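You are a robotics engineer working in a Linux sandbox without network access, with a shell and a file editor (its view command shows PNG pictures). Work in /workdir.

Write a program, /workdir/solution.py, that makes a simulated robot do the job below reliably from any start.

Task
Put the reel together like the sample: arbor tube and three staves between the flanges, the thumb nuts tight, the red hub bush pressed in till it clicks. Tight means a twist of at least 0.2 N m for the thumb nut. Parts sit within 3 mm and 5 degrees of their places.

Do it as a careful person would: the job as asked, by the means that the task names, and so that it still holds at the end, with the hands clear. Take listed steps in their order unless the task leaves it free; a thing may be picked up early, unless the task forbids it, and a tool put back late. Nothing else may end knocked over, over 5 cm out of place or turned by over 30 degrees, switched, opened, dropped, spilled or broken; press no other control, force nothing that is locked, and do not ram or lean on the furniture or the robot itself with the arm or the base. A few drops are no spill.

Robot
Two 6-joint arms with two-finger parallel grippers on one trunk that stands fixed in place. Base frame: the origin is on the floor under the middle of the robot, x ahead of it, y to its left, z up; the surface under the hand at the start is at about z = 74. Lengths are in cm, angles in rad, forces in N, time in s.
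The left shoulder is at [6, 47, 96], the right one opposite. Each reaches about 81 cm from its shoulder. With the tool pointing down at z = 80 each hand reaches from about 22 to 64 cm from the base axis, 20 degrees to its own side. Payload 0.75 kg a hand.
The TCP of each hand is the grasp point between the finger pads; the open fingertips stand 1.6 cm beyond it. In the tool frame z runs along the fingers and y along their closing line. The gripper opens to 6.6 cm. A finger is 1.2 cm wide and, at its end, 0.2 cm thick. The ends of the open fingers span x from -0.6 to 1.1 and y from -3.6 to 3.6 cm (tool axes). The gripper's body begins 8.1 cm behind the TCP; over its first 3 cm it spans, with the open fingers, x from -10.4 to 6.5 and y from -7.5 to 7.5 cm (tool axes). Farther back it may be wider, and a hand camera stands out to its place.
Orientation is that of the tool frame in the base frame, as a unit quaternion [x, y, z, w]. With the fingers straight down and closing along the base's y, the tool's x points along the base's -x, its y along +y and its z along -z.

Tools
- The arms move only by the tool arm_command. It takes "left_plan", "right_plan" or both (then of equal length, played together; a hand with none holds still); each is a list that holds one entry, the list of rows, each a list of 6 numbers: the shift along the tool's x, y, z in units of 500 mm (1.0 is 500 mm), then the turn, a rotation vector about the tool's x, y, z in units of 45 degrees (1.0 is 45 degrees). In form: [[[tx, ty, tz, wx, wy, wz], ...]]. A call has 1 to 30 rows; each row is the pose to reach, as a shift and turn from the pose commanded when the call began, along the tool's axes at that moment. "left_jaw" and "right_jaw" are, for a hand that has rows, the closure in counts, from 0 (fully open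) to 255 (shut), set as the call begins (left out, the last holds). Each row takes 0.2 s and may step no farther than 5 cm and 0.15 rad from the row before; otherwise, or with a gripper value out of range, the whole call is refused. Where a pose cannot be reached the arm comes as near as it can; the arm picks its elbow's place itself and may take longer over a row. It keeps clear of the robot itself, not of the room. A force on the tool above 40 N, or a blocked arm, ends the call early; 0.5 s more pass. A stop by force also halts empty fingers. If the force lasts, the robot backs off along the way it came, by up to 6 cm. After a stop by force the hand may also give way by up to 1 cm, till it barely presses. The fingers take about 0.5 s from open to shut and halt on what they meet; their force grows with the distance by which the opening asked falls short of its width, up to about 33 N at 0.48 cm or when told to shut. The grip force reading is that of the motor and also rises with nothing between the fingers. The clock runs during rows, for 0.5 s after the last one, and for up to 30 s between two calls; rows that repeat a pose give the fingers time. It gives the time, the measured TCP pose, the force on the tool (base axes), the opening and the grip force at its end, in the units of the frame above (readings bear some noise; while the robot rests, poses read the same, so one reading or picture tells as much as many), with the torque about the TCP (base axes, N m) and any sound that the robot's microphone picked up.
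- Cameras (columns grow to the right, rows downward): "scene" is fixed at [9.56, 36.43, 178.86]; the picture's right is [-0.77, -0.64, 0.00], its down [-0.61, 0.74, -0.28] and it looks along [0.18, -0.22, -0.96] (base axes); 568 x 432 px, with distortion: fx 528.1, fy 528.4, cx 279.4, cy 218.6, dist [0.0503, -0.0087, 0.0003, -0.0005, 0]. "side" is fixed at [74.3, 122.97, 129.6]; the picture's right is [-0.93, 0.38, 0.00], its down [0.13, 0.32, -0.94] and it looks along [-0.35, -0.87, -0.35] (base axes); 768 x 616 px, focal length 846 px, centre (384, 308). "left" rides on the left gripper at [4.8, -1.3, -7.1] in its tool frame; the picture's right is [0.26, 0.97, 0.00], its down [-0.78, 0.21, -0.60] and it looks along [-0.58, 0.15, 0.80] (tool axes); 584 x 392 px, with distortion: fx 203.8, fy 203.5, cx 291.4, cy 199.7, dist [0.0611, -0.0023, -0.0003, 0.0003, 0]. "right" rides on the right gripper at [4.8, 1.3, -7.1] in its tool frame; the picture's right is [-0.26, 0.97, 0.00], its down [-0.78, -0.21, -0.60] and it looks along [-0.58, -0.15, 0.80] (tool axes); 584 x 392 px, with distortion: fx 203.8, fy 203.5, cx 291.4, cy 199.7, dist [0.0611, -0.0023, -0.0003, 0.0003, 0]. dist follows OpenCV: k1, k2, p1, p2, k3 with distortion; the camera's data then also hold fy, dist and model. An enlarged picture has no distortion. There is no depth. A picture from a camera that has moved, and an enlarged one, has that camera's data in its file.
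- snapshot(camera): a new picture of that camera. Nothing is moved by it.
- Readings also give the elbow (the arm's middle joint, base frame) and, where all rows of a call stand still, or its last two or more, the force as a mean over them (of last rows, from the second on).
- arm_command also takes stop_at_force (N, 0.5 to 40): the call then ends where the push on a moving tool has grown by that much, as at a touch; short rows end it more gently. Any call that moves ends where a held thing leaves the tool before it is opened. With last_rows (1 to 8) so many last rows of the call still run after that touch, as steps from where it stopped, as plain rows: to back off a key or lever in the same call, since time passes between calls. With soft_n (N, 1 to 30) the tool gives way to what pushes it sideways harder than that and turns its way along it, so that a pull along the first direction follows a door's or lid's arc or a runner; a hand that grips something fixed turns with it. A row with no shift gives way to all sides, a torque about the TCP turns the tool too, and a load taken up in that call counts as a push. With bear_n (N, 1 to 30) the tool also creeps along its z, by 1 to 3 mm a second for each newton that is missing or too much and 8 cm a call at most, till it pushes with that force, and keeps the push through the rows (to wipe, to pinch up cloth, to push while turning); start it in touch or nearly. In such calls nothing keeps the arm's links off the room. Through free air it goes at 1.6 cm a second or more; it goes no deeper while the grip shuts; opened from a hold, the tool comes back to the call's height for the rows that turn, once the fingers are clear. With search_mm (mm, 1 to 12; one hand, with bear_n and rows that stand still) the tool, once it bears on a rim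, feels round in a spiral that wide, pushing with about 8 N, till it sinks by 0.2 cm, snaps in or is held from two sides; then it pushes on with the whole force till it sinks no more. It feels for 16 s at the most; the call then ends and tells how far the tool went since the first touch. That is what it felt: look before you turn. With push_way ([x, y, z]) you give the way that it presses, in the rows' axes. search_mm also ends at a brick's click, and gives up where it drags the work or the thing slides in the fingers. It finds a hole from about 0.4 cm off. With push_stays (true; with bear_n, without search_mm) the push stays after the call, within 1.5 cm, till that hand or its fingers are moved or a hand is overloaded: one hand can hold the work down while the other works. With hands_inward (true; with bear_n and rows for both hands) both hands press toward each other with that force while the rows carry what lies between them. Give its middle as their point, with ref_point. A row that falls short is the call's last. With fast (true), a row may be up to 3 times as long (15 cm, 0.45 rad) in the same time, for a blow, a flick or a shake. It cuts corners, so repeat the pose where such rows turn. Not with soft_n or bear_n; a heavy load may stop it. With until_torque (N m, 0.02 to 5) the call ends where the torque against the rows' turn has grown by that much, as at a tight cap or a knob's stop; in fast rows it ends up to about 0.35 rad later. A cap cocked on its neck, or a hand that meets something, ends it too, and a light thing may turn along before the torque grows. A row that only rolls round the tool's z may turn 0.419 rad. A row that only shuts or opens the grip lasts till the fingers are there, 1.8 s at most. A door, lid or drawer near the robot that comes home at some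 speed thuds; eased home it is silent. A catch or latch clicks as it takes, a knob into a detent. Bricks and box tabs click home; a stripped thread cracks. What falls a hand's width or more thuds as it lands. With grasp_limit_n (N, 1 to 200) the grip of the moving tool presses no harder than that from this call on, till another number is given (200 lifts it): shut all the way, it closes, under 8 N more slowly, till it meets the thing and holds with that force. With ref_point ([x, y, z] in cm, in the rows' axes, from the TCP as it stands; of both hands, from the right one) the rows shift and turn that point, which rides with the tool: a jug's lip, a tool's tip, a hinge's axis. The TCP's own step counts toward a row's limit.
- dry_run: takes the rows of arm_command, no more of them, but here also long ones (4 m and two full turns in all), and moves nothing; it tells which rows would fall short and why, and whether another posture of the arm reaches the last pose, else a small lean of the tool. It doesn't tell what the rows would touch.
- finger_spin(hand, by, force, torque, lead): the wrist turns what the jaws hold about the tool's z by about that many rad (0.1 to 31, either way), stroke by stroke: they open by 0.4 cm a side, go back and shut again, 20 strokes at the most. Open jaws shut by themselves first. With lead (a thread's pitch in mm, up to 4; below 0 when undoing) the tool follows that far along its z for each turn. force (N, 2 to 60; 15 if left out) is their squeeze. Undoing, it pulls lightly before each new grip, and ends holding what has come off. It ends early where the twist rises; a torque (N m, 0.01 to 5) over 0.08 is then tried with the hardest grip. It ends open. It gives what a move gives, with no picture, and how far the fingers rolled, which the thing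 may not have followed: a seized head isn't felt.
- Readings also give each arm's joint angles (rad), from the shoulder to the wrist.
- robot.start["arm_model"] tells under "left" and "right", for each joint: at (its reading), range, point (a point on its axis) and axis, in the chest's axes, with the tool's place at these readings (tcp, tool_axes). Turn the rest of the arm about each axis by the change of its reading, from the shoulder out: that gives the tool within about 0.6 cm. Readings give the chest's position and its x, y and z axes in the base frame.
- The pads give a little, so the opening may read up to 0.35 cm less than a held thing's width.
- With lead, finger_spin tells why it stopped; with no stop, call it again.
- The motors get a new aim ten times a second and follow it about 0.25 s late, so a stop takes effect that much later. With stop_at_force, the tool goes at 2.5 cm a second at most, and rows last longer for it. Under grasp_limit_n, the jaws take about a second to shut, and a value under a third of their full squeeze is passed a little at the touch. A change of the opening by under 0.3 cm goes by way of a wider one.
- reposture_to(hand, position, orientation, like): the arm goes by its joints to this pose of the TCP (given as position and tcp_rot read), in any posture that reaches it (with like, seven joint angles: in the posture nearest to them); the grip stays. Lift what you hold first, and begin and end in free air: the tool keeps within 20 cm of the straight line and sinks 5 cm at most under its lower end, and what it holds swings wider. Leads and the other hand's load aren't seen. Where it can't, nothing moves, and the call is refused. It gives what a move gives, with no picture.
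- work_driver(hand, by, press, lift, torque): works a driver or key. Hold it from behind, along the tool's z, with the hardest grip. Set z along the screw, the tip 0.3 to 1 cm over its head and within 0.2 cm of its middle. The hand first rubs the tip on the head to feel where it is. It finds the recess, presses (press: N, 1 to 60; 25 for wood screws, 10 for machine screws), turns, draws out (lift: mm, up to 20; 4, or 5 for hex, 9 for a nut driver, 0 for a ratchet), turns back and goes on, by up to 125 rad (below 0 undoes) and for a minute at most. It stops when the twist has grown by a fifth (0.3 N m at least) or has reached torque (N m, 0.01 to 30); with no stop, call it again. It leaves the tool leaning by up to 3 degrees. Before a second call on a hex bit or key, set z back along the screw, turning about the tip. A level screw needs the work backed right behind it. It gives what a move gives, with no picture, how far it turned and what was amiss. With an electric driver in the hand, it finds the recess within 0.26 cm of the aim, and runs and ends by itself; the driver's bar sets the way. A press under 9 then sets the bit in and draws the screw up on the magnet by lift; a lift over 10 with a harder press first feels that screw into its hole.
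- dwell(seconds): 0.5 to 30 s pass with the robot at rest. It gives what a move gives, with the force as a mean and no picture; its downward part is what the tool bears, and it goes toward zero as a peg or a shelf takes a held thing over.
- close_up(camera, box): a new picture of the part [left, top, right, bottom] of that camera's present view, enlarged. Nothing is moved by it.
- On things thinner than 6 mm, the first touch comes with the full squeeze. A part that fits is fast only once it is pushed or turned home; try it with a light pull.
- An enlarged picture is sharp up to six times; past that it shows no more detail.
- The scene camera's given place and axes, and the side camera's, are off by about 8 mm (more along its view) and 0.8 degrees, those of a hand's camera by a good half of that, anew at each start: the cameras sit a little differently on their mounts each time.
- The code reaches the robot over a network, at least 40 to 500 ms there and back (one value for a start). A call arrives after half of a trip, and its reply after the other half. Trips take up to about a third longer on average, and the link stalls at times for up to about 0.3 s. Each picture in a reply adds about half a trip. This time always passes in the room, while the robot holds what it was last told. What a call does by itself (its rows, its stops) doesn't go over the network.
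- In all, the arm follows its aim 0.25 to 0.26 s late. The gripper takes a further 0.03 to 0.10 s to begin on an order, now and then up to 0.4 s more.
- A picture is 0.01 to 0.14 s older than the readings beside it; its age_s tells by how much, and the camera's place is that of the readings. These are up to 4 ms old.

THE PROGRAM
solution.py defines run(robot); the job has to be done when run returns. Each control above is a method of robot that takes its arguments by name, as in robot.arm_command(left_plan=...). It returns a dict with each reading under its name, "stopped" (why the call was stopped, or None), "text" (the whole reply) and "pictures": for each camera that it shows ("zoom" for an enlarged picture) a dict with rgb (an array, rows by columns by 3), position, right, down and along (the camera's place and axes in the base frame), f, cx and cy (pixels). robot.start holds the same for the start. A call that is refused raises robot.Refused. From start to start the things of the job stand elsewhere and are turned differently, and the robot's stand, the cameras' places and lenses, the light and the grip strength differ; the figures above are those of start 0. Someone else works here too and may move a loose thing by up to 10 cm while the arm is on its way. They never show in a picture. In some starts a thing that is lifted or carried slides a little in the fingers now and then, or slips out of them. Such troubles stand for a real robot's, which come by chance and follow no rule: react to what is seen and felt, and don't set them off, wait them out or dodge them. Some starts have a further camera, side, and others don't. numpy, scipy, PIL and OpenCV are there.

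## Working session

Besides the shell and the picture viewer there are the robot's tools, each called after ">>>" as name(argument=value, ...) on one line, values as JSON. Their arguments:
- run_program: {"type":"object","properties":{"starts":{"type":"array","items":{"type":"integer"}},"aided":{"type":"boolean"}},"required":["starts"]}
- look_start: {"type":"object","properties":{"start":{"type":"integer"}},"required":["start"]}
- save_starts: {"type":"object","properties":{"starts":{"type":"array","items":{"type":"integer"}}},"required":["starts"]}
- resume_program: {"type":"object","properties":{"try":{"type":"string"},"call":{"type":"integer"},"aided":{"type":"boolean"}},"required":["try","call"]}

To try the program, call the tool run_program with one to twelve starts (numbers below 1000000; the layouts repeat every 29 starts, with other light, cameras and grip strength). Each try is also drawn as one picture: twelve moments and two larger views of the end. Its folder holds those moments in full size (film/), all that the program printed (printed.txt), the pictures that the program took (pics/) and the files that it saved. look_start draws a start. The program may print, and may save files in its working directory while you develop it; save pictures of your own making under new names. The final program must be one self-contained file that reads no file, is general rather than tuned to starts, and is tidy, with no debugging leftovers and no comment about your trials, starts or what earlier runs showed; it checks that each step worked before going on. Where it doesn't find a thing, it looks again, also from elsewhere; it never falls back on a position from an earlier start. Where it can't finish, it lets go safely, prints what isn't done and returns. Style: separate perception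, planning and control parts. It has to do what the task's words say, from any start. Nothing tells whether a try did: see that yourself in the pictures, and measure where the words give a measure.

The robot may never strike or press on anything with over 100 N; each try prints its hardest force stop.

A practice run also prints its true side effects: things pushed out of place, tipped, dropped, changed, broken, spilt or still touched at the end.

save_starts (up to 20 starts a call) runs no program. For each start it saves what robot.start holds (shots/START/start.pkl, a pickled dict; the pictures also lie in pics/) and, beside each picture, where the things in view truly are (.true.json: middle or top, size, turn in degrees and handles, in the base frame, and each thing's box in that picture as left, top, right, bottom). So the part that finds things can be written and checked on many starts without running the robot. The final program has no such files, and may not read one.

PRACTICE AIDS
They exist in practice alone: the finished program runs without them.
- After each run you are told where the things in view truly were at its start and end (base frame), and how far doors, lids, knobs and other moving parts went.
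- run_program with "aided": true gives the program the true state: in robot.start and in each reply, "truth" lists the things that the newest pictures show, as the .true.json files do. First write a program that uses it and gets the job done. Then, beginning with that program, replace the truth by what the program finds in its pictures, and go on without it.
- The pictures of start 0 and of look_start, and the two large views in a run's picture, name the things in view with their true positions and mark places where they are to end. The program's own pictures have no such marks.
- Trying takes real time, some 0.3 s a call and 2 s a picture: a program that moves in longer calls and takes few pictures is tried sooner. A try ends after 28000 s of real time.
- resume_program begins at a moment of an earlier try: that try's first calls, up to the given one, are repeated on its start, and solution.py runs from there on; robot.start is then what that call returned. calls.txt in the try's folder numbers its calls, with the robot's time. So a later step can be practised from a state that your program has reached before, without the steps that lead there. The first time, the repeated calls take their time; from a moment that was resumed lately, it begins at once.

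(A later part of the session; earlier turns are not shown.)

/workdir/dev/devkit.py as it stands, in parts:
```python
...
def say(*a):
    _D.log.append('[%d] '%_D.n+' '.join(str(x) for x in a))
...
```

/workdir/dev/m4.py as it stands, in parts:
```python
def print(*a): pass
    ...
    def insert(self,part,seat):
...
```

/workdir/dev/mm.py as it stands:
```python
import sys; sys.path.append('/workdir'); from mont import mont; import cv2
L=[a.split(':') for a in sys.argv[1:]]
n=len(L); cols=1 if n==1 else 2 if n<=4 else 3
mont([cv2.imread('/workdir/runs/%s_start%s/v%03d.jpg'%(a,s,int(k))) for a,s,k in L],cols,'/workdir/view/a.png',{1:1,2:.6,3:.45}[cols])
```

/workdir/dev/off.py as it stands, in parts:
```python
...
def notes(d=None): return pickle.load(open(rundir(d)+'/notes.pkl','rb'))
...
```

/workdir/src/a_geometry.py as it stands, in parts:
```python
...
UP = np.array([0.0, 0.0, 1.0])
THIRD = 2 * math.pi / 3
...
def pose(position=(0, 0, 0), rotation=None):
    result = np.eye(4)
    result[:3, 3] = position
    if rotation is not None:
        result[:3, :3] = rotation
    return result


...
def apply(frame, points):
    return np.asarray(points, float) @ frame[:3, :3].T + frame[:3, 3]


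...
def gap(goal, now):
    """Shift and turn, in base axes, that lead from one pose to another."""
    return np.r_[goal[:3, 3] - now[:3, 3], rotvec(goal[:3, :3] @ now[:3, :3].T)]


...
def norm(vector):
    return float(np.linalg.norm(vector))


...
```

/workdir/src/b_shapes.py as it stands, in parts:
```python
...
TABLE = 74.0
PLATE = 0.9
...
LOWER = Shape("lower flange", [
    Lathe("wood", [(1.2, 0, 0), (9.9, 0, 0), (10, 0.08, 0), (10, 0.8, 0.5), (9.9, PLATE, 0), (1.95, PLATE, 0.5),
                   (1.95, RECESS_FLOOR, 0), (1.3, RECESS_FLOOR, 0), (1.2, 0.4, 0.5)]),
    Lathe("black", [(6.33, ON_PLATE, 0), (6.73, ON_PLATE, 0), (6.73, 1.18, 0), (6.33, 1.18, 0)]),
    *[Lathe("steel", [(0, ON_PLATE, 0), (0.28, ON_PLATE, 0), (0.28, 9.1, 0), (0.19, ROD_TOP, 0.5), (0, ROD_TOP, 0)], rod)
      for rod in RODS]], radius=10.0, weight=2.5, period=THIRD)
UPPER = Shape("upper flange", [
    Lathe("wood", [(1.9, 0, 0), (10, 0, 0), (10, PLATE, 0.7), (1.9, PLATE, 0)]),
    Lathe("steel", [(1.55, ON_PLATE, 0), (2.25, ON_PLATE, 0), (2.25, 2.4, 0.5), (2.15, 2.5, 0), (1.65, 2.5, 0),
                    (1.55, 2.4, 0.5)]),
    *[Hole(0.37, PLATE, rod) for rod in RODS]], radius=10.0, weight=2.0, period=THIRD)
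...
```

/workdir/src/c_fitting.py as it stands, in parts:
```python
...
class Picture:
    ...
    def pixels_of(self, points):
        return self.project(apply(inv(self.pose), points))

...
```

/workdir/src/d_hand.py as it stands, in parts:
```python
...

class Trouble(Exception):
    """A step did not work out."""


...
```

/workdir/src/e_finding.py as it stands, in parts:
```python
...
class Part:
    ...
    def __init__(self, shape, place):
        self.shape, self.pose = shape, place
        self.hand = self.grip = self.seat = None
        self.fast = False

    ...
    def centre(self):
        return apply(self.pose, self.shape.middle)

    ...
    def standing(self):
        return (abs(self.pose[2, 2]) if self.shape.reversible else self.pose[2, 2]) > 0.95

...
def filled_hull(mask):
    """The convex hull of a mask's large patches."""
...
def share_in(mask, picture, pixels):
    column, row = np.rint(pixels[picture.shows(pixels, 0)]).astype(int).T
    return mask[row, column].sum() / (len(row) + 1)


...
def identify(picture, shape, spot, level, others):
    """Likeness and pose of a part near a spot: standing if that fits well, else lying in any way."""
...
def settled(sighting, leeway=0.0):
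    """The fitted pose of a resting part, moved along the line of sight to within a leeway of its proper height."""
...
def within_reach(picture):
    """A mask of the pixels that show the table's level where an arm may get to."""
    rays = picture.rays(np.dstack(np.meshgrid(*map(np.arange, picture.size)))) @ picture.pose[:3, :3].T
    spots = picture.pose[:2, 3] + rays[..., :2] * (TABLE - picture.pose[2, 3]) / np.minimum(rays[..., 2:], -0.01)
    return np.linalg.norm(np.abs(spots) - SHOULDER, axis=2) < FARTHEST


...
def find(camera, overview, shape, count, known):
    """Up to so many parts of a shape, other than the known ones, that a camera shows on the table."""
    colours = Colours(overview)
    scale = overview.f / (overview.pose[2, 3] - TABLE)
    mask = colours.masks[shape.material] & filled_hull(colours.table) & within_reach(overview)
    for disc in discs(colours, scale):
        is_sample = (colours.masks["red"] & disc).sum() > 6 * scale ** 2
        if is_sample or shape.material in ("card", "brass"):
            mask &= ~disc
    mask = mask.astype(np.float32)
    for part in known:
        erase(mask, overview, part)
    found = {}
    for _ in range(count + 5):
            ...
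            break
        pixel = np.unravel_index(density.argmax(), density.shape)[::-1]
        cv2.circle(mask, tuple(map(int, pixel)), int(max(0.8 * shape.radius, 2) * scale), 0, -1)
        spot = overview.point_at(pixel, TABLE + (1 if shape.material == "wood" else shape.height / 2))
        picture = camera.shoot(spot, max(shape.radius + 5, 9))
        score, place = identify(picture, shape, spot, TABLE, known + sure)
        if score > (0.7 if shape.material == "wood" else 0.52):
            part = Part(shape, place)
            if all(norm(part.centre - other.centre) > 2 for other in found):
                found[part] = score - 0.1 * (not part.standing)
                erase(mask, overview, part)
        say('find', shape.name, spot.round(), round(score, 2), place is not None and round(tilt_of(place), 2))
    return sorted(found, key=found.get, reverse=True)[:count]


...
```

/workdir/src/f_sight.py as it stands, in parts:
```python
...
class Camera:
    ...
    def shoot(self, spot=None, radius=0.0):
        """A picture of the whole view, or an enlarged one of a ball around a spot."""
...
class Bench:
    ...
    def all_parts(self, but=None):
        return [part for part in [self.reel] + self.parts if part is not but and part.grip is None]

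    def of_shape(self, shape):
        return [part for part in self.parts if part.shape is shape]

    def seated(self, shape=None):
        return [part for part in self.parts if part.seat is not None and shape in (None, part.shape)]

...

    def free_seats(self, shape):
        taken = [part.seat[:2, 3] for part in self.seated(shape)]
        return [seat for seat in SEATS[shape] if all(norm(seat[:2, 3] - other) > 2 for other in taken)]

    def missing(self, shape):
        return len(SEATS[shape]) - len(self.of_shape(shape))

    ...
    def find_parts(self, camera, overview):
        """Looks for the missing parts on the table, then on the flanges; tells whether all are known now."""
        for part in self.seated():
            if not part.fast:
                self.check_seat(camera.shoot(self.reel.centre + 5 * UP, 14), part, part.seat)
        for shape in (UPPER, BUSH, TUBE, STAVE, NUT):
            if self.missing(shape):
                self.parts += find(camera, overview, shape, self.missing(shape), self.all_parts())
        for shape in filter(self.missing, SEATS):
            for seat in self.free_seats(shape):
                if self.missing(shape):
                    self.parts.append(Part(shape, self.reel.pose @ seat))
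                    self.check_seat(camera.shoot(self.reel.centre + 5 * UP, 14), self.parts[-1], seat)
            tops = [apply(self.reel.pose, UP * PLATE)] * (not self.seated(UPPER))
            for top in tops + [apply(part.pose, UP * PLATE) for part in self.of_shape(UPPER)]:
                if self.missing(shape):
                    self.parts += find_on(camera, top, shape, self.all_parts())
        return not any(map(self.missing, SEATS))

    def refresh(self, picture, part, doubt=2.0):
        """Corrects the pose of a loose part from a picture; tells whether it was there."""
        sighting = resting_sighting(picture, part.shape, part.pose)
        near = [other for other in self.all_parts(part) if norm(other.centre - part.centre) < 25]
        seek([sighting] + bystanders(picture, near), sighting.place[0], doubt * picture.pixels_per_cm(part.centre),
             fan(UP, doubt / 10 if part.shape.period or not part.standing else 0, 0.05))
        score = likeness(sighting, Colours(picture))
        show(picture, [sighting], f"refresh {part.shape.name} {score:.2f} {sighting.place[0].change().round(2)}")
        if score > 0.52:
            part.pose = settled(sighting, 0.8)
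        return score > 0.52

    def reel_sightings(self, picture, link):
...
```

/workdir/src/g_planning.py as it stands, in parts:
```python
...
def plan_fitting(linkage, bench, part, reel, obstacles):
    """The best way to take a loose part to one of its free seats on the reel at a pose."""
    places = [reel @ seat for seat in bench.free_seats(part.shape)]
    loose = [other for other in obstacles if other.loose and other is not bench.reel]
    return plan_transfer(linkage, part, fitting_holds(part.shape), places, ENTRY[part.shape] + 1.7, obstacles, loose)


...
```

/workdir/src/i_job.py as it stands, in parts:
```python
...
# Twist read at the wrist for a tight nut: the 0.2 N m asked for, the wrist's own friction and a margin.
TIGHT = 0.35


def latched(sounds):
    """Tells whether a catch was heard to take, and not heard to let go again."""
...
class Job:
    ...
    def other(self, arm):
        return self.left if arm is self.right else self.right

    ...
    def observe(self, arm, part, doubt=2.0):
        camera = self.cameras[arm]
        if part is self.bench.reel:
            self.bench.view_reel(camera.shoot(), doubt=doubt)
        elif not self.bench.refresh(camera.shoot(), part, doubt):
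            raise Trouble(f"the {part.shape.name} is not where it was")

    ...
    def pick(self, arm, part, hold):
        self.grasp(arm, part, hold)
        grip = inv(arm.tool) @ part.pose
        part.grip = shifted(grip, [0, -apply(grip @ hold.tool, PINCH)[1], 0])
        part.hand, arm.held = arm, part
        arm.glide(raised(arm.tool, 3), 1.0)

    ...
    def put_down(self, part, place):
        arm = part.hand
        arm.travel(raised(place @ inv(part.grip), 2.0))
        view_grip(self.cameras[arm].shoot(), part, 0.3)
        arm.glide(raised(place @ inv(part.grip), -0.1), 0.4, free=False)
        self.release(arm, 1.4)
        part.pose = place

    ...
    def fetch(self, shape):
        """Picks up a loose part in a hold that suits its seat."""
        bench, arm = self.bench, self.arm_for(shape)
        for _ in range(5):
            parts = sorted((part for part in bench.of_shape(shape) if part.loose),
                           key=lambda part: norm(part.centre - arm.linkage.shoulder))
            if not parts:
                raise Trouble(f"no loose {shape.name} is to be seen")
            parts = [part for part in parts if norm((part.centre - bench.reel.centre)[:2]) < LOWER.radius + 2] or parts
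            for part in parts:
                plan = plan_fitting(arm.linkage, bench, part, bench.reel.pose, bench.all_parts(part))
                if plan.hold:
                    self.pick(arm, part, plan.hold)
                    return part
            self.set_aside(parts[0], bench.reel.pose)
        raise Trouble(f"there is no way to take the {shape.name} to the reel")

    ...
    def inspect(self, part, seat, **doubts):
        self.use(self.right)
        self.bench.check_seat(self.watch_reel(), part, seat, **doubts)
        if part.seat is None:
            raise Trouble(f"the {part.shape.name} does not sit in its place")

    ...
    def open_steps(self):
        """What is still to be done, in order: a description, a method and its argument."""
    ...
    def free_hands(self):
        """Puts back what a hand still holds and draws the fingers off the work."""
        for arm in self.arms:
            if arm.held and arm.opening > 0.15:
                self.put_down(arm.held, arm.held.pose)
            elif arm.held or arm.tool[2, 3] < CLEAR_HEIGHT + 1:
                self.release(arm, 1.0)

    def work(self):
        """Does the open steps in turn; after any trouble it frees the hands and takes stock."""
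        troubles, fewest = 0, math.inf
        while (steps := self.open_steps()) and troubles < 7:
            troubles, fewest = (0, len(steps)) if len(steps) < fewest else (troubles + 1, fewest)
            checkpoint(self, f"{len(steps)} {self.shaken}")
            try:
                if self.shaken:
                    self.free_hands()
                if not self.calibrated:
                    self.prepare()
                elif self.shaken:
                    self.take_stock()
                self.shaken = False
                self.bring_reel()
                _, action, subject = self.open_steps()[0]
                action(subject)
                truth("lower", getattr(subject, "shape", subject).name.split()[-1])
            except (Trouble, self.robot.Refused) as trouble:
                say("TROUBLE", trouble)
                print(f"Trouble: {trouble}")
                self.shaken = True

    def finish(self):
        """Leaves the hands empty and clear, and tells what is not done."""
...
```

```bash
cd /workdir && python - <<'E'
import sys; sys.path+=['/workdir/dev','/workdir/src','/workdir']
from off import *
N=notes('031_start27')
for kind,n,k in N:
    if kind=='send' and 683<=n<=690: print(n,k['w'].round(2),k['read'][:3,3].round(2))
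E
tail -8 runs/031_start27/calls.txt | cut -c1-200; python dev/mm.py 031:27:170 031:27:173 031:27:174 031:27:169; cat src/b_shapes.py | sed -n '95,223p'
```

```text
683 [0.3  1.9  2.8  0.04 0.09 0.08] [31.62  0.35 84.28]
684 [-0.4   0.6   0.5   0.03 -0.05  0.  ] [31.63  0.36 84.29]
685 [ 0.   -0.8  -0.2   0.    0.01 -0.07] [31.63  0.36 84.3 ]
686 [ 0.    2.2   0.    0.    0.03 -0.08] [31.68  0.44 84.33]
688 [-0.5  -2.4  -0.4   0.02  0.02 -0.03] [31.73  0.32 84.63]
689 [-0.5  -2.2  -0.9  -0.04 -0.02 -0.01] [31.86  0.31 84.75]
690 [-0.6   0.4  -0.3   0.01 -0.05  0.  ] [31.85  0.3  84.76]
686 1521.7 s arm_command
687 1522.0 s close_up
688 1524.9 s arm_command
689 1526.5 s arm_command
690 1527.7 s arm_command
691 1529.3 s arm_command
692 1531.8 s arm_command
693 1538.0 s arm_command
                x, y, z = (start[:, k:k + 1] + t * ray[:, k:k + 1] for k in range(3))
                share = np.where(dz == 0, (np.hypot(x, y) - r0) / dr, (z - z0) / dz)
                hit = (t > 0) & (t < 1) & (share >= 0) & (share <= 1)
                if self.half_span:
                    hit &= np.abs(np.arctan2(y, x)) < self.half_span
                hidden[close] |= hit.any(1)
        return hidden

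    def distance(self, points):
        """How far points lie outside the ring, or sector of a ring, that bounds this solid."""
        points = points - self.at
        radius, past = np.hypot(points[:, 0], points[:, 1]), 0.0
        if self.half_span:
            past = np.maximum(np.abs(np.arctan2(points[:, 1], points[:, 0])) - self.half_span, 0)
        section = np.c_[radius * np.cos(past), points[:, 2]]
        outside = section - np.clip(section, self.corners.min(0), self.corners.max(0))
        return np.sqrt((outside ** 2).sum(1) + (radius * np.sin(past)) ** 2)


class Shape:
    """A rigid part.

    Its period is the turn about z that leaves it the same (0 for any turn).  Its tilts are the
    degrees about y at which it can rest on a level face, from upright to the least handy.
    """

    def __init__(self, name, solids, radius, weight, period=0.0, tilts=(0,), reversible=False):
        self.name, self.solids, self.radius, self.weight = name, solids, radius, weight
        self.period, self.tilts, self.reversible = period, tilts, reversible
        self.height = max(solid.corners[:, 1].max() for solid in solids)
        self.middle = UP * solids[0].corners[:, 1].max() / 2
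        self.material = solids[0].material
        self.hull = np.array([solid.at + heading(angle) * r + UP * z for solid in solids for r, z in solid.corners
                              for angle in np.linspace(-1, 1, 17) * (solid.half_span or math.pi)])

    def edges(self, eye, spacing):
        rows = [solid.edges(eye, spacing) for solid in self.solids]
        return np.concatenate([np.c_[part, np.full(len(part), MATERIALS.index(solid.material)), np.full(len(part), i)]
                               for i, (solid, part) in enumerate(zip(self.solids, rows))])

    def hides(self, eye, points):
        return np.any([solid.hides(eye, points) for solid in self.solids], axis=0)

    def distance(self, points):
        return np.min([solid.distance(points) for solid in self.solids], axis=0)

    def resting(self, spot, yaw=0.0, tilt=0, spin=0):
        """Its pose when it rests with its middle over a spot."""
        turn = rot(UP * yaw) @ rot((0, math.radians(tilt), 0)) @ rot(UP * math.radians(spin))
        middle = turn @ self.middle
        return pose(np.subtract(spot, (middle[0], middle[1], (self.hull @ turn[2]).min())), turn)

    def like_poses(self, place):
        """The poses in which it looks the same."""
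        ways = [place] + [place @ pose(2 * self.middle, rot((math.pi, 0, 0)))] * self.reversible
        return [way @ upright(0, 0, 0, yaw) for way in ways for yaw in np.arange(0, 6.28, self.period or math.pi / 12)]


class Hole(Lathe):
    """The rim of a hole in a plate: it gives edges but hides nothing."""

    def __init__(self, radius, height, at):
        super().__init__("wood", [(radius, height, 1), (radius, height - 0.01, 0), (0, height - 0.01, 0)], at)
        self.normals = np.array([[-1.0, 0], [0, -1], [0, 1]])

    def edges(self, eye, spacing):
        rows = super().edges(eye, spacing / 2)
        return rows[rows[:, 11] == 0]

    def hides(self, eye, points):
        return np.zeros(len(points), bool)


def sleeve(inner, outer, low, high, chamfer, crease=0.5):
    c = chamfer
    return [(inner + c, low, crease), (outer - c, low, 0), (outer, low + c, crease), (outer, high - c, crease),
            (outer - c, high, 0), (inner + c, high, 0), (inner, high - c, crease), (inner, low + c, 0)]


MATERIALS = ("wood", "black", "steel", "card", "brass", "red")
BLACK = MATERIALS.index("black")
TABLE = 74.0
PLATE = 0.9
ROD_CIRCLE = 5.0
ROD_TOP = 9.2
RECESS_FLOOR = 0.5
RODS = [heading(k * THIRD) * ROD_CIRCLE for k in range(3)]
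ON_PLATE = PLATE + 0.015

LOWER = Shape("lower flange", [
    Lathe("wood", [(1.2, 0, 0), (9.9, 0, 0), (10, 0.08, 0), (10, 0.8, 0.5), (9.9, PLATE, 0), (1.95, PLATE, 0.5),
                   (1.95, RECESS_FLOOR, 0), (1.3, RECESS_FLOOR, 0), (1.2, 0.4, 0.5)]),
    Lathe("black", [(6.33, ON_PLATE, 0), (6.73, ON_PLATE, 0), (6.73, 1.18, 0), (6.33, 1.18, 0)]),
    *[Lathe("steel", [(0, ON_PLATE, 0), (0.28, ON_PLATE, 0), (0.28, 9.1, 0), (0.19, ROD_TOP, 0.5), (0, ROD_TOP, 0)], rod)
      for rod in RODS]], radius=10.0, weight=2.5, period=THIRD)
UPPER = Shape("upper flange", [
    Lathe("wood", [(1.9, 0, 0), (10, 0, 0), (10, PLATE, 0.7), (1.9, PLATE, 0)]),
    Lathe("steel", [(1.55, ON_PLATE, 0), (2.25, ON_PLATE, 0), (2.25, 2.4, 0.5), (2.15, 2.5, 0), (1.65, 2.5, 0),
                    (1.55, 2.4, 0.5)]),
    *[Hole(0.37, PLATE, rod) for rod in RODS]], radius=10.0, weight=2.0, period=THIRD)
TUBE = Shape("arbor tube", [Lathe("card", sleeve(1.45, 1.8, 0, 7.3, 0.1))],
             radius=1.8, weight=0.2, tilts=(0, 90), reversible=True)
STAVE = Shape("stave", [
    Lathe("black", [(5.8, 0.01, 0), (6.2, 0.01, 0), (6.2, 5.99, 0.7), (5.8, 5.99, 0.7)], (-ROD_CIRCLE, 0),
          math.radians(58.5)),
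    Lathe("black", sleeve(0.36, 0.85, 0, 6, 0.15))],
    radius=5.7, weight=0.4, period=2 * math.pi, tilts=(0, 90, -90), reversible=True)
NUT = Shape("thumb nut", [
    Lathe("brass", [(0.43, 0, 0), (0.7, 0, 0), (0.8, 0.1, 0), (0.8, 1.2, 0), (1.17, 1.2, 0), (1.275, 1.28, 0),
                    (1.275, 2.4, 0.5), (1.18, 2.5, 0), (0.43, 2.5, 0.5), (0.33, 2.4, 0), (0.33, 0.1, 0)])],
    radius=1.3, weight=0.5, tilts=(0, 90, 68, 180))
BUSH = Shape("hub bush", [
    Lathe("red", [(1.2, 0, 0), (1.4, 0, 0), (1.5, 0.1, 0), (1.5, 1.4, 0), (2.15, 1.4, 0), (2.15, 2.3, 0.5),
                  (2.05, 2.4, 0), (1.3, 2.4, 0), (1.2, 2.3, 0.5)])], radius=2.15, weight=0.2, tilts=(0, 65, 90, 180))

# Where the parts go on the lower flange, in the order of assembly.
STACK_TOP = 2 * PLATE + STAVE.height
SEATS = {TUBE: [upright(0, 0, RECESS_FLOOR)],
         STAVE: [upright(rod[0], rod[1], PLATE, bearing(rod)) for rod in RODS],
         UPPER: [upright(0, 0, STACK_TOP - PLATE)],
         NUT: [upright(rod[0], rod[1], STACK_TOP) for rod in RODS],
         BUSH: [upright(0, 0, 8.0)]}
# Height of a part over its seat where it first meets the reel.
ENTRY = {TUBE: PLATE - RECESS_FLOOR, STAVE: ROD_TOP - PLATE, UPPER: ROD_TOP - STACK_TOP + PLATE,
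         NUT: ROD_TOP - STACK_TOP, BUSH: 1.4}
# How far off its seat a part may be and count as fitted; nuts and the bush stand proud till they are fastened.
Leeway = namedtuple("Leeway", "aside above turn")
SEAT_LEEWAY = {TUBE: Leeway(0.3, 0.25, 0.08), STAVE: Leeway(0.2, 0.22, 0.042), UPPER: Leeway(0.25, 0.2, 0.025),
               NUT: Leeway(0.6, 1.7, 0.25), BUSH: Leeway(0.3, 1.0, 0.1)}
```

View /workdir/view/a.png

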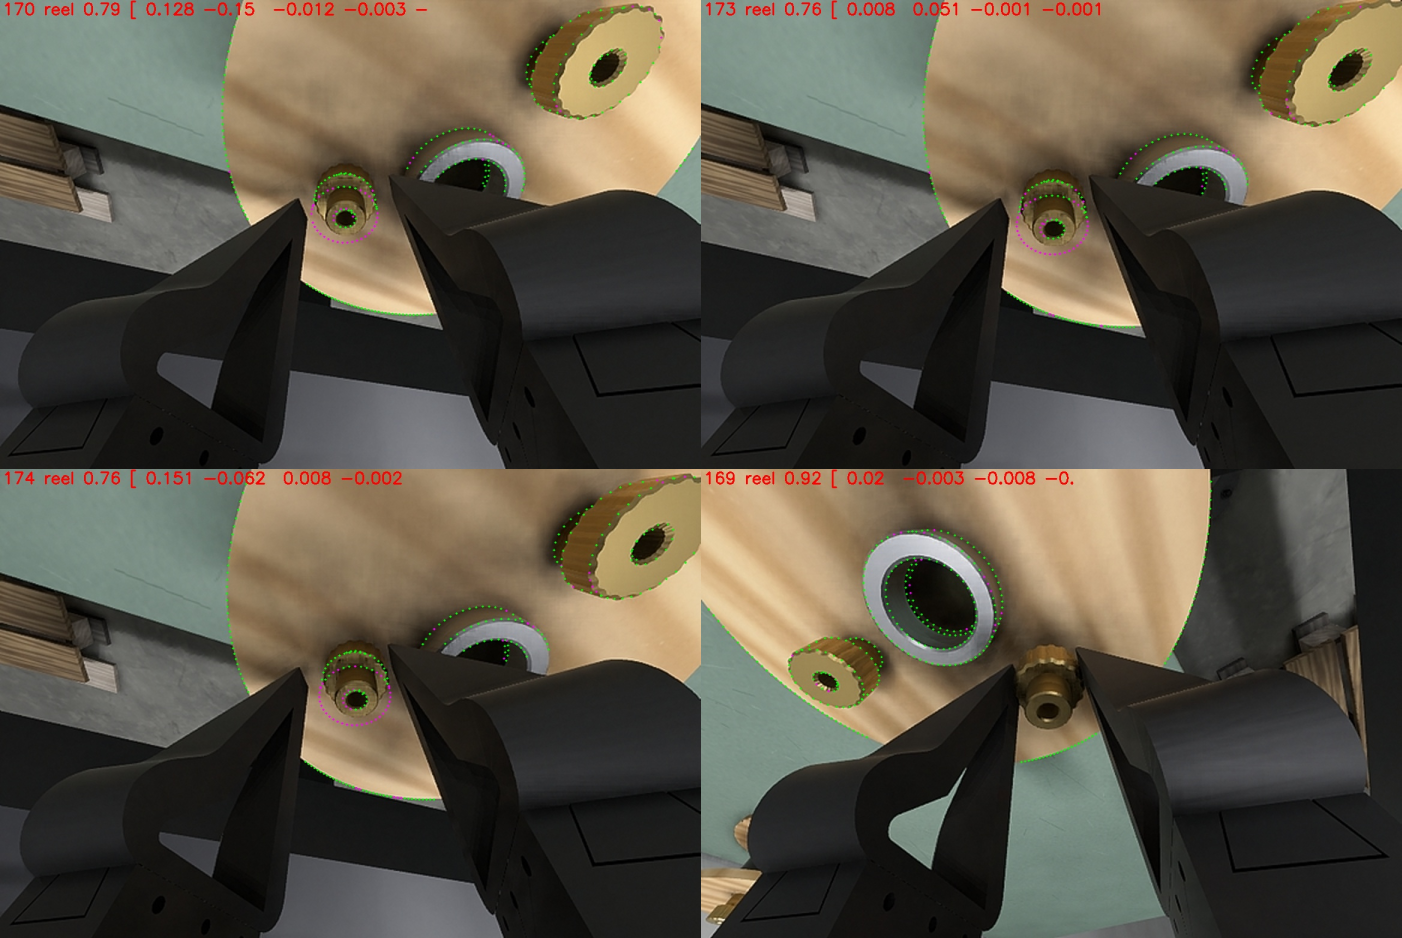

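```bash
cd /workdir && ./L runs/031_start25 | sed -n '/^\[240\]/,/^\[259\]/p' | grep -E "find|STOCK|seat" | cut -c1-100 | tr '\n' ' '; echo; echo; ./L runs/031_start28 | sed -n '/^\[639\]/,/^\[656\]/p' | grep -E "find|seat" | cut -c1-100| tr '\n' ' '; echo; echo; ./L runs/031_start27 | sed -n '/^\[614\]/,/^\[625\]/p' | grep -E "find|seat" | cut -c1-100| tr '\n' ' '; echo;echo; ./L runs/031_start23 | sed -n '/^\[382\]/,/^\[402\]/p' | grep -E "find|seat" | cut -c1-100| tr '\n' ' '; echo; grep -h "refresh" runs/030*/log.txt | awk '{n=$4; s=$5; if (s !~ /^[0-9]/) s=$6; print n, s}' | sort | awk '{a[$1]=a[$1]" "$2} END{for(k in a){n=split(a[k],v," "); print k,n,v[1],v[2],v[3],v[4],v[int(n*.1)+1],v[int(n*.25)],v[int(n/2)],v[n]}}'; ls runs/031_start25/pics | sed -n '60,90p' | tr '\n' ' '
```

```text
[248] find upper flange [56. 39. 75.] 0.93 0.0 [249] find hub bush [26. 28. 75.] 0.91 0.0 [250] find stave [60. -3. 77.] 0.92 0.0 [251] find stave [40. -9. 77.] 0.55 1.42 [252] find stave [48. 73. 77.] 0.67 1.57 [253] find stave [ 60. -47. 77.] 0.2 1.53 [254] find stave [23. 30. 77.] 0.1 1.57 [255] find stave [24. 11. 77.] 0.49 1.88 [256] find stave [23. 47. 77.] 0.47 1.88 [257] find thumb nut [ 38. -24. 75.] 0.8 0.0 [258] find thumb nut [ 46. -13. 75.] 0.77 0.0 [259] find thumb nut [ 37. -13. 75.] 0.81 0.0 

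[648] v167 seat thumb nut 0.89 [ 0.008 0.025 -0.019 0.001 0.004 -0. ] [649] v169 seat thumb nut 0.91 [-0.018 -0. -0.027 -0.001 0.005 -0. ] [650] find hub bush [28. 18. 75.] 0.94 0.0 [651] find thumb nut [41. 63. 75.] 0.62 1.19 [652] find thumb nut [46. 63. 75.] 0.71 1.19 [653] find thumb nut [36. 63. 75.] 0.73 1.19 [654] find thumb nut [22. 52. 75.] 0.39 1.57 [655] find thumb nut [48. 63. 75.] 0.33 1.57 [656] find thumb nut [22. 55. 75.] 0.46 1.19 

[622] v159 seat thumb nut 0.90 [-0.074 -0.034 -0.1 0.002 -0.001 0. ] [623] v161 seat thumb nut 0.90 [-0.081 0.063 -0.061 -0.002 -0.004 -0. ] [624] find hub bush [35. 22. 75.] 0.92 0.0 [625] find thumb nut [ 50. -21. 75.] 0.8 0.0 

[391] find upper flange [43. 6. 75.] 0.36 0.0 [392] find upper flange [51. -1. 75.] 0.07 0.0 [393] find upper flange [34. 3. 75.] 0.08 0.0 [394] find upper flange [ 27. -30. 75.] 0.0 False [395] find upper flange [ 37. -31. 75.] 0.0 False [396] find hub bush [29. 2. 75.] 0.88 0.0 [397] find thumb nut [ 26. -37. 75.] 0.76 0.0 [398] find thumb nut [ 26. -27. 75.] 0.74 0.0 [399] find thumb nut [ 37. -31. 75.] 0.79 0.0 [400] v125 seat upper flange 0.17 [-0.02 0.095 -0.37 -0.003 -0.007 0.001] [402] find_on upper flange [ 40. -11. 76.] 0.63 
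arbor 38 0.86 0.87 0.87 0.87 0.87 0.88 0.89 0.93
upper 19 0.28 0.90 0.92 0.92 0.90 0.92 0.92 0.96
thumb 76 0.00 0.00 0.00 0.00 0.77 0.81 0.84 0.89
hub 17 0.00 0.88 0.88 0.89 0.88 0.89 0.91 0.94
stave 196 0.00 0.78 0.78 0.79 0.86 0.88 0.89 0.93
067_zoom.png 068_zoom.json 068_zoom.png 069_zoom.json 069_zoom.png 070_zoom.json 070_zoom.png 072_zoom.json 072_zoom.png 073_zoom.json 073_zoom.png 074_zoom.json 074_zoom.png 075_zoom.json 075_zoom.png 078_zoom.json 078_zoom.png 081_zoom.json 081_zoom.png 090_zoom.json 090_zoom.png 096_zoom.json 096_zoom.png 099_zoom.json 099_zoom.png 103_zoom.json 103_zoom.png 109_zoom.json 109_zoom.png 115_zoom.json 115_zoom.png 
```

```bash
cd /workdir && cat src/c_fitting.py
```

```text
from b_shapes import *
# ======================================================================
# Perception: fitting shapes to the edges in pictures
# ======================================================================


class Picture:
    """An undistorted picture with its lens data and the camera pose that came with it."""

    def __init__(self, data):
        self.rgb = np.ascontiguousarray(data["rgb"], np.uint8)
        self.f = float(data["f"])
        self.centre = np.array([data["cx"], data["cy"]], float) - 0.5
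        self.size = np.array(self.rgb.shape[1::-1])
        self.given = pose(data["position"], squared_up(np.c_[data["right"], data["down"], data["along"]]))
        self.pose = self.given
        self.tones = cv2.GaussianBlur(np.log(self.rgb.astype(np.float32) + 40), (0, 0), 0.8)
        self.covered = np.zeros(self.rgb.shape[:2], bool)
        self._edge_maps = None

    def project(self, points):
        return points[..., :2] / np.maximum(points[..., 2:], 0.05) * self.f + self.centre

    def rays(self, pixels):
        flat = (np.asarray(pixels, float) - self.centre) / self.f
        return np.concatenate([flat, np.ones_like(flat[..., :1])], -1)

    def pixels_of(self, points):
        return self.project(apply(inv(self.pose), points))

    def pixels_per_cm(self, point):
        return self.f / max(apply(inv(self.pose), point)[2], 3.0)

    def point_at(self, pixel, height):
        ray = self.pose[:3, :3] @ self.rays(pixel)
        return self.pose[:3, 3] + ray * (height - self.pose[2, 3]) / min(ray[2], -0.01)

    def shows(self, pixels, margin=3):
        inside = np.all((pixels >= margin) & (pixels <= self.size - 1 - margin), axis=-1)
        column, row = np.clip(np.rint(pixels), 0, self.size - 1).astype(int).T
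        return inside & ~self.covered[row, column]

    def sample(self, pixels):
        return cv2.remap(self.tones, pixels.astype(np.float32), None, cv2.INTER_LINEAR, borderMode=cv2.BORDER_REPLICATE)

    def edge_maps(self, pad=120):
        """Padded half-size maps of nearness to an edge, one for each of twelve directions."""
        if self._edge_maps is None:
            right, down = (cv2.Sobel(self.tones, -1, *order) / 8 for order in ((1, 0), (0, 1)))
            steps = [contrast(right * math.cos(k * math.pi / 12) + down * math.sin(k * math.pi / 12)) for k in range(12)]
            self._edge_maps = []
            for k in range(12):
                size = np.maximum(steps[k] - 1.5 * steps[k - 6] - 0.012, 0) * ~self.covered
                near = cv2.GaussianBlur(cv2.dilate(size / (size + 0.04), np.ones((3, 3))), (0, 0), 1.5)
                self._edge_maps.append(np.pad(near[::2, ::2], pad))
        return self._edge_maps, pad


class Unknown:
    """A pose to be estimated, with the spread of its guess along and about its own axes."""

    def __init__(self, guess, shift=0.0, turn=0.0, covariance=0.0):
        self.guess, self.value = guess.copy(), guess.copy()
        self.covariance = np.diag(np.r_[np.ones(3) * shift, np.ones(3) * turn] ** 2 + 1e-10) + covariance
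        self.stiffness = np.linalg.inv(self.covariance)
        self.free = self.covariance.max() > 1e-9

    def change(self):
        change = inv(self.guess) @ self.value
        return np.r_[change[:3, 3], rotvec(change)]

    def surprise(self):
        return float(self.change() @ self.stiffness @ self.change())

    def doubt(self):
        return np.sqrt(np.diag(self.covariance))


def chained(chain):
    result = np.eye(4)
    for link in chain:
        result = result @ link.value
    return result


class Sighting:
    """One shape in one picture.  Camera and shape are placed by chains of poses from a common frame."""

    CANDIDATES = 4

    def __init__(self, picture, camera, shape, place, used=True):
        self.picture, self.camera, self.shape, self.place, self.used = picture, camera, shape, place, used
        self.edges = np.zeros((0, 14))
        self.miss = np.zeros(0)

    def in_camera(self):
        return inv(chained(self.camera)) @ chained(self.place)

    def trace(self, others, pitch=5.0, margin=3):
        """Samples the edges that the camera should see."""
        frame = self.in_camera()
        eye = inv(frame)[:3, 3]
        edges = self.shape.edges(eye, pitch * norm(eye - self.shape.middle) / self.picture.f)
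        points = apply(frame, edges[:, :3] + 0.012 * edges[:, 6:9])
        keep = (points[:, 2] > 0.5) & self.picture.shows(self.picture.project(points), margin)
        edges, points = edges[keep], points[keep]
        for other in others:
            if other.picture is self.picture and len(edges):
                back = inv(other.in_camera())
                keep = ~other.shape.hides(back[:3, 3], apply(back, points))
                edges, points = edges[keep], points[keep]
        self.edges = edges
        self.pixels, self.across = self.outline(frame)

    def outline(self, frame):
        """Pixels of the sampled edges, and their normals pointing out of the shape."""
        pixels, ahead, outside = (self.picture.project(apply(frame, self.edges[:, :3] + step))
                                  for step in (0, 0.01 * self.edges[:, 3:6], 0.01 * self.edges[:, 6:9]))
        across = unit((ahead - pixels)[:, ::-1] * [1, -1])
        return pixels, across * np.where(((outside - pixels) * across).sum(1) < 0, -1, 1)[:, None]

    def search(self, reach):
        """Finds the strongest steps in tone across each sampled edge."""
        offsets = np.arange(-reach - 2, reach + 2.01, 1.0)
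        line = self.pixels[:, None] + offsets[:, None] * self.across[:, None]
        along = 1.5 * self.across[:, None, ::-1] * [1, -1]
        left, middle, right = (self.picture.sample(line + k * along) for k in (-1, 0, 1))
        tones = (left + middle + right) / 3
        step = (tones[:, 2:] - tones[:, :-2]) / 2
        size = contrast(step)
        sideways = contrast((right - left)[:, 1:-1] / 3)
        low, peak, high = size[:, :-2], size[:, 1:-1], size[:, 2:]
        found = (peak > low) & (peak >= high) & (peak > 0.018) & (peak > 1.5 * sideways[:, 1:-1])
        worth = found * peak / (peak + 0.06) * self.plausible(step[:, 1:-1])
        where = offsets[2:-2] + 0.5 * (high - low) / np.maximum(2 * peak - low - high, 1e-6) * found
        best = np.argsort(-worth, axis=1)[:, :self.CANDIDATES]
        self.worth = np.take_along_axis(worth, best, 1)
        self.where = np.take_along_axis(where, best, 1)

    def plausible(self, step):
        """Weighs steps by whether they go the way they should where the material ends."""
        expected = LEAVING[self.edges[:, 12].astype(int)] * self.edges[:, 10:11]
        return np.where((step * expected[:, None]).sum(2) < -0.004, 0.15, 1.0)

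    def match(self, scale):
        """Residuals in pixels and weights of the candidates that suit the present poses best."""
        moved = ((self.picture.project(apply(self.in_camera(), self.edges[:, :3])) - self.pixels) * self.across).sum(1)
        miss = self.where - moved[:, None]
        weight = self.worth / (1 + (miss / scale) ** 2) ** 2
        best = weight.argmax(1)[:, None]
        self.weight = np.take_along_axis(weight, best, 1)[:, 0] * self.edges[:, 9]
        self.miss = np.where(self.weight > 0, np.take_along_axis(miss, best, 1)[:, 0], 99.0)

    def slopes(self):
        """For each free pose in the chains: how the edges move across themselves as it changes."""
        points = apply(self.in_camera(), self.edges[:, :3])
        pull = np.c_[self.across, -(self.across * points[:, :2]).sum(1) / points[:, 2]] * self.picture.f / points[:, 2:]
        for sign, chain in ((-1, self.camera), (1, self.place)):
            for i, link in enumerate(chain):
                if link.free:
                    back = inv(chained(chain[:i + 1])) @ chained(self.camera)
                    local = pull @ back[:3, :3].T
                    yield link, sign * np.c_[local, np.cross(apply(back, points), local)]

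    def tolerance(self):
        """How far, in pixels, a true edge may lie from the model's."""
        return 0.9 + 0.02 * self.picture.f / norm(apply(self.in_camera(), self.shape.middle))

    def agreement(self):
        """The share of the expected edges that the picture bears out."""
        if len(self.miss) < 8:
            return 0.0
        return float(np.average(np.abs(self.miss) < 1.3 * self.tolerance(), weights=self.edges[:, 9]))


LEAVING = np.array([{"wood": (-1, 0.5, 0.5), "black": (0.3, 0.3, 0.3), "red": (-1, 1, 0)}.get(name, (0, 0, 0))
                    for name in MATERIALS])


def contrast(step):
    """Size of a step in log tones; a change of hue counts for more than one of brightness."""
    grey = step.mean(-1)
    return np.sqrt(grey ** 2 + 2.5 * ((step - grey[..., None]) ** 2).sum(-1))


def free_links(sightings):
    return list({id(link): link for s in sightings for link in s.camera + s.place if link.free}.values())


def traced(sightings, pitch=4.0):
    """Those of the sightings that are to be fitted and have edges in view."""
    for sighting in sightings:
        sighting.miss = np.zeros(0)
        if sighting.used:
            sighting.trace(sightings, pitch)
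    return [sighting for sighting in sightings if sighting.used and len(sighting.edges)]


def improve(active, links, slack):
    """One robust Gauss-Newton step on the free poses."""
    slot = {id(link): slice(6 * i, 6 * i + 6) for i, link in enumerate(links)}
    matrix, vector = np.zeros((6 * len(links),) * 2), np.zeros(6 * len(links))
    for sighting in active:
        scale = max(slack, sighting.tolerance())
        sighting.match(scale)
        rows = np.zeros((len(sighting.edges), len(vector)))
        for link, slope in sighting.slopes():
            rows[:, slot[id(link)]] += slope
        weighted = rows.T * sighting.weight / scale ** 2
        matrix += weighted @ rows
        vector += weighted @ sighting.miss
    for link in links:
        own = slot[id(link)]
        matrix[own, own] += link.stiffness
        vector[own] -= link.stiffness @ link.change()
    covariance = np.linalg.inv(matrix)
    change = covariance @ vector
    for link in links:
        own = slot[id(link)]
        link.value = link.value @ pose(change[own][:3], rot(change[own][3:]))
        link.covariance = covariance[own, own]


def fit(sightings, reaches=(10, 5, 3)):
    """Moves the free poses till the shapes' edges lie on those in the pictures."""
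    links = free_links(sightings)
    for reach in reaches:
        active = traced(sightings)
        for sighting in active:
            sighting.search(int(reach + sighting.tolerance()))
        for share in (0.6, 0.45, 0.3, 0.22, 0.15) if links else ():
            improve(active, links, share * reach)
        for sighting in active:
            sighting.match(sighting.tolerance())


def support(sightings):
    """The share of all the sightings' edges that the pictures bear out."""
    counts = np.array([len(sighting.miss) for sighting in sightings])
    return float(counts @ [sighting.agreement() for sighting in sightings] / (counts.sum() + 10))


def best_shifts(active, radius, count):
    """Scores and pixel shifts at which the traced edges of one picture meet the most edges."""
    maps, pad = active[0].picture.edge_maps()
    pixels, across = (np.concatenate([getattr(s, name) for s in active]) for name in ("pixels", "across"))
    weights = np.concatenate([s.edges[:, 9] for s in active])
    directions = np.rint(np.arctan2(across[:, 1], across[:, 0]) / math.pi * len(maps)).astype(int) % len(maps)
    half = int(min(radius / 2, pad - 1))
    score = np.zeros((2 * half + 1,) * 2, np.float32)
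    for (column, row), direction, weight in zip(np.rint(pixels / 2).astype(int) + pad, directions, weights):
        score += np.float32(weight) * maps[direction][row - half:row + half + 1, column - half:column + half + 1]
    score /= weights.sum() + 5
    found = []
    for _ in range(count):
        row, column = np.unravel_index(score.argmax(), score.shape)
        found.append((float(score[row, column]), 2.0 * np.array([column - half, row - half])))
        score[max(row - 3, 0):row + 4, max(column - 3, 0):column + 4] = -1
    return found


def slide(active, links, shift):
    """Changes the free poses so that the traced edges move by a shift in pixels."""
    for sighting in active:
        sighting.where, sighting.worth = (sighting.across @ shift)[:, None], np.ones((len(sighting.edges), 1))
    for slack in (max(norm(shift), 4), max(norm(shift) / 3, 4), 4):
        improve(active, links, slack)


def merit(sightings):
    """A measure to choose among rival fits: edges that are found count for it, and missing ones against it."""
    return sum((s.weight - 0.15 * s.edges[:, 9]).sum() for s in sightings if len(s.miss))


def seek(sightings, link, radius, turns=((0, 0, 0),), reaches=(10, 6, 3), starts=3):
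    """Fits sightings in one picture from a rough guess of one pose.

    Each turn of that pose is tried at all shifts within a radius in pixels, and the best are fitted.
    """
    links = free_links(sightings)

    def state():
        return [each.value for each in links]

    def restore(values):
        for each, value in zip(links, values):
            each.value = value

    trials, first, middle = [], state(), link.value
    for turn in turns:
        link.value = middle @ pose(rotation=rot(turn))
        active = traced(sightings)
        if active:
            trials += [(score, shift, state()) for score, shift in best_shifts(active, radius, 2)]
    fits = []
    for _, shift, values in sorted(trials, key=lambda trial: -trial[0])[:starts] + [(0, np.zeros(2), first)]:
        restore(values)
        slide(traced(sightings), links, shift)
        fit(sightings, reaches)
        fits.append((merit(sightings) - link.surprise(), state()))
    restore(max(fits, key=lambda result: result[0])[1])
    fit(sightings, (3,))
    return support(sightings)


def fan(axis, extent, step):
    """Turns about an axis, either way."""
    count = round(extent / step)
    return [np.asarray(axis) * step * k for k in range(-count, count + 1)]
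```

```bash
cd /workdir && rm -rf src_bak3; cp -r src src_bak3; sed -n 1,40p src/a_geometry.py; cat > /tmp/e.py <<'E'
import sys; sys.path.insert(0,'/workdir'); from sub import *
import inspect; print(inspect.getsource(sub))
E
python /tmp/e.py; cat build.py dev/m3.py
```

```text
"""Assembles the cable reel: tube, staves, upper flange, thumb nuts and hub bush.

Lengths are in cm, angles in rad, forces in N.  A pose is a 4 x 4 matrix.
"""
import contextlib
import functools
import itertools
import math
from collections import namedtuple

import cv2
import numpy as np
from scipy.optimize import least_squares
from scipy.spatial.transform import Rotation

# ======================================================================
# Geometry
# ======================================================================

UP = np.array([0.0, 0.0, 1.0])
THIRD = 2 * math.pi / 3


def rot(vector):
    return cv2.Rodrigues(np.asarray(vector, float))[0]


def rotvec(matrix):
    return Rotation.from_matrix(matrix[:3, :3]).as_rotvec()


def pose(position=(0, 0, 0), rotation=None):
    result = np.eye(4)
    result[:3, 3] = position
    if rotation is not None:
        result[:3, :3] = rotation
    return result


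def upright(x, y, z, yaw=0.0):
def sub(f,a,b,n=1):
    f='/workdir/'+f
    s=open(f).read(); assert s.count(a)>=1,(f,a); assert n==0 or s.count(a)==n,(f,a,s.count(a)); open(f,'w').write(s.replace(a,b))

import sys,re,glob,base64,zlib
def join(files):
    out=[]
    for f in files:
        if f.endswith('.pkl'):
            out.append('RESUME=%r\nRESUME_AT=%s'%(base64.b64encode(zlib.compress(open(f,'rb').read())),re.search(r'ck_(\d+)',f)[1])); continue
        s=open(f).read()
        s=re.sub(r'^from [a-z]_\w+ import \*\n','',s,flags=re.M)
        out.append(s.strip('\n'))
    return '\n\n\n'.join(out)+'\n'
s=join(sorted(glob.glob('/workdir/src/?_*.py'))+sys.argv[1:])
if not sys.argv[1:]: s=re.sub(r'^ *(say|show|note|truth|checkpoint)\(.*\n','',s,flags=re.M)
compile(s,'solution.py','exec')
open('/workdir/solution.py','w').write(s)
def main(robot,job):
    job=job or Job(robot)
    try: job.work()
    except Exception: say(traceback.format_exc())
    job.finish()
```

```bash
cd /workdir && grep -n -A3 "class Trouble" src/*.py; cat > /tmp/e.py <<'E'
import sys; sys.path.insert(0,'/workdir'); from sub import *
import re,glob
f=[f for f in glob.glob('/workdir/src/*.py') if 'class Trouble' in open(f).read()][0]
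s=open(f).read()
s=re.sub(r'(class Trouble\(Exception\):\n    """.*"""\n)', r'''\1

class Misjudged(Trouble):
    """A part lies otherwise than it seemed from afar; its pose has been put right, but the plan is void."""
''', s); open(f,'w').write(s)
sub('src/f_sight.py','''        """Corrects the pose of a loose part from a picture; tells whether it was there."""''','''        """Corrects the pose of a loose part from a picture taken close by."""''')
sub('src/f_sight.py','''        if score > 0.52:
            part.pose = settled(sighting, 0.8)
        return score > 0.52
''','''        if score < 0.77:
            rival, place = identify(picture, part.shape, part.centre, self.level_under(part), near)
            say("rival", rival, place is not None and gap(place, part.pose).round(2))
            if rival > max(score + 0.07, 0.62):
                part.pose = place
                raise Misjudged(f"the {part.shape.name} lies otherwise than it seemed")
        if score < 0.52:
            raise Trouble(f"the {part.shape.name} is not where it was")
        part.pose = settled(sighting, 0.8)
''')
sub('src/f_sight.py','''    def free_seats(self, shape):''','''    def flange_tops(self, but=None):
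        """The middles of those faces of the flanges on which a part may come to lie."""
        flanges = self.of_shape(UPPER) + [self.reel] * (not self.seated(UPPER))
        return [apply(flange.pose, UP * PLATE) for flange in flanges if flange is not but]

    def level_under(self, part):
        return max([top[2] for top in self.flange_tops(part) if norm((top - part.centre)[:2]) < LOWER.radius] + [TABLE])

    def free_seats(self, shape):''')
sub('src/f_sight.py','''            tops = [apply(self.reel.pose, UP * PLATE)] * (not self.seated(UPPER))
            for top in tops + [apply(part.pose, UP * PLATE) for part in self.of_shape(UPPER)]:
                if self.missing(shape):''','''            for top in self.flange_tops():
                if self.missing(shape) and shape is not UPPER:''')
sub('src/i_job.py','''        elif not self.bench.refresh(camera.shoot(), part, doubt):
            raise Trouble(f"the {part.shape.name} is not where it was")''','''        else:
            self.bench.refresh(camera.shoot(), part, doubt)''')
sub('src/i_job.py','''        part.hand, arm.held = arm, part
''','''        part.hand, part.source, arm.held = arm, part.pose, part
''')
sub('src/i_job.py','self.put_down(arm.held, arm.held.pose)','self.put_down(arm.held, arm.held.source)')
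sub('src/e_finding.py','self.hand = self.grip = self.seat = None','self.hand = self.grip = self.source = self.seat = None')
sub('src/i_job.py','''        troubles, fewest = 0, math.inf
        while (steps := self.open_steps()) and troubles < 7:
            troubles, fewest = (0, len(steps)) if len(steps) < fewest else (troubles + 1, fewest)
''','''        in_vain, least = 0, math.inf
        while steps := self.open_steps():
            left = sum(1 + (action == self.fit) for _, action, _ in steps)
            in_vain, least = (0, left) if left < least else (in_vain + 1, least)
            if in_vain > PATIENCE:
                return
''')
sub('src/i_job.py','''                self.shaken = True

''','''                self.shaken = not isinstance(trouble, Misjudged)

''')
sub('src/i_job.py','''TIGHT = 0.35
''','''TIGHT = 0.35
# Tries in a row that may fail to bring the job any further.
PATIENCE = 9
''')
sub('src/i_job.py','''            for part in parts:
                plan = plan_fitting(arm.linkage, bench, part, bench.reel.pose, bench.all_parts(part))
                if plan.hold:''','''            for part in parts:
                plan = plan_fitting(arm.linkage, bench, part, bench.reel.pose, bench.all_parts(part))
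                if plan.hold and part.standing:''')
sub('src/e_finding.py','else self.pose[2, 2]) > 0.95','else self.pose[2, 2]) > 0.99')
sub('src/e_finding.py','''    mask = colours.masks[shape.material] & filled_hull(colours.table) & within_reach(overview)
''','''    table = cv2.erode(filled_hull(colours.table).astype(np.uint8), np.ones((3, 3)), iterations=int(0.8 * scale)) > 0
    mask = colours.masks[shape.material] & table & within_reach(overview)
''')
sub('src/e_finding.py','''            if all(norm(part.centre - other.centre) > 2 for other in found):''','''            foot = overview.pixels_of(np.array([[*part.centre[:2], TABLE]]))
            if not share_in(~table, overview, foot) and all(norm(part.centre - other.centre) > 2 for other in found):''')
sub('src/b_shapes.py','radius=10.0, weight=2.0, period=THIRD)','radius=10.0, weight=2.0, period=THIRD, tilts=(0, 12, 24, 36))')
E
python /tmp/e.py; ls runs/031_start23/pics | tr '\n' ' ' | grep -o "38[0-9]_zoom.png\|39[0-9]_zoom.png" | tr '\n' ' '; ls runs/031_start23/ck*; cat dev/viz.py | head -30; cat runs/031_start23/pics/391_zoom.json
```

```text
src/d_hand.py:29:class Trouble(Exception):
src/d_hand.py-30-    """A step did not work out."""
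src/d_hand.py-31-
src/d_hand.py-32-
380_zoom.png 387_zoom.png 392_zoom.png 395_zoom.png runs/031_start23/ck_1.pkl
runs/031_start23/ck_100.pkl
runs/031_start23/ck_169.pkl
runs/031_start23/ck_172.pkl
runs/031_start23/ck_279.pkl
runs/031_start23/ck_310.pkl
runs/031_start23/ck_346.pkl
runs/031_start23/ck_355.pkl
runs/031_start23/ck_382.pkl
runs/031_start23/ck_403.pkl
runs/031_start23/ck_419.pkl
runs/031_start23/ck_435.pkl
runs/031_start23/ck_451.pkl
runs/031_start23/ck_467.pkl
import sys; sys.path+=['/workdir/src','/workdir','/workdir/dev']
import cv2,numpy as np
from mont import mont
np.set_printoptions(precision=3,suppress=True,linewidth=220)
def draw(picture,sightings,scale=1,text=None):
    im=cv2.resize(picture.rgb[...,::-1],None,fx=scale,fy=scale,interpolation=cv2.INTER_CUBIC)
    if picture.covered.any():
        cs,_=cv2.findContours(cv2.resize(picture.covered.astype(np.uint8),None,fx=scale,fy=scale),cv2.RETR_LIST,cv2.CHAIN_APPROX_SIMPLE); cv2.drawContours(im,cs,-1,(255,128,0),1)
    for s in sightings:
        if s.picture is picture and len(s.edges):
            px,_=s.outline(s.in_camera())
            ok=np.abs(s.miss)<1.3*s.tolerance() if len(s.miss)==len(px) else np.zeros(len(px),bool)
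            for p,o in zip(px,ok):
                cv2.circle(im,tuple((((p+0.5)*scale-0.5)*8).round().astype(int)),8,(0,255,0) if o else (255,0,255),-1,cv2.LINE_AA,3)
    if text: cv2.putText(im,text,(4,16),0,0.5,(0,255,255),1)
    return im
def shape_report(S,minn=25):
    from c_fitting import apply,UP,unit
    D={}
    for s in S:
        if not len(s.miss): continue
        s.trace(S); s.search(int(3+2.5*s.tolerance())); s.match(2.5*s.tolerance())
        F=s.in_camera(); E=s.edges; p0=s.picture.project(apply(F,E[:,:3]))
        at=np.array([getattr(s.shape.solids[int(i)],'at',np.zeros(3)) for i in E[:,13]]); out=unit((E[:,:3]-at)*[1,1,0])
        J=np.stack([((s.picture.project(apply(F,E[:,:3]+0.01*d))-p0)*s.across).sum(1)/0.01 for d in(out,UP,unit(at))],1)
        for e,j,m,w in zip(E,J,s.miss,s.weight):
            k=int(e[13]); 
            if s.shape.name.endswith('flange') and k>2:k=2
            if w>0.03: D.setdefault((s.shape.name,k,int(e[11])),[]).append(np.r_[j,m,w])
    sh={s.shape.name:s.shape for s in S}cat: runs/031_start23/pics/391_zoom.json: No such file or directory
```

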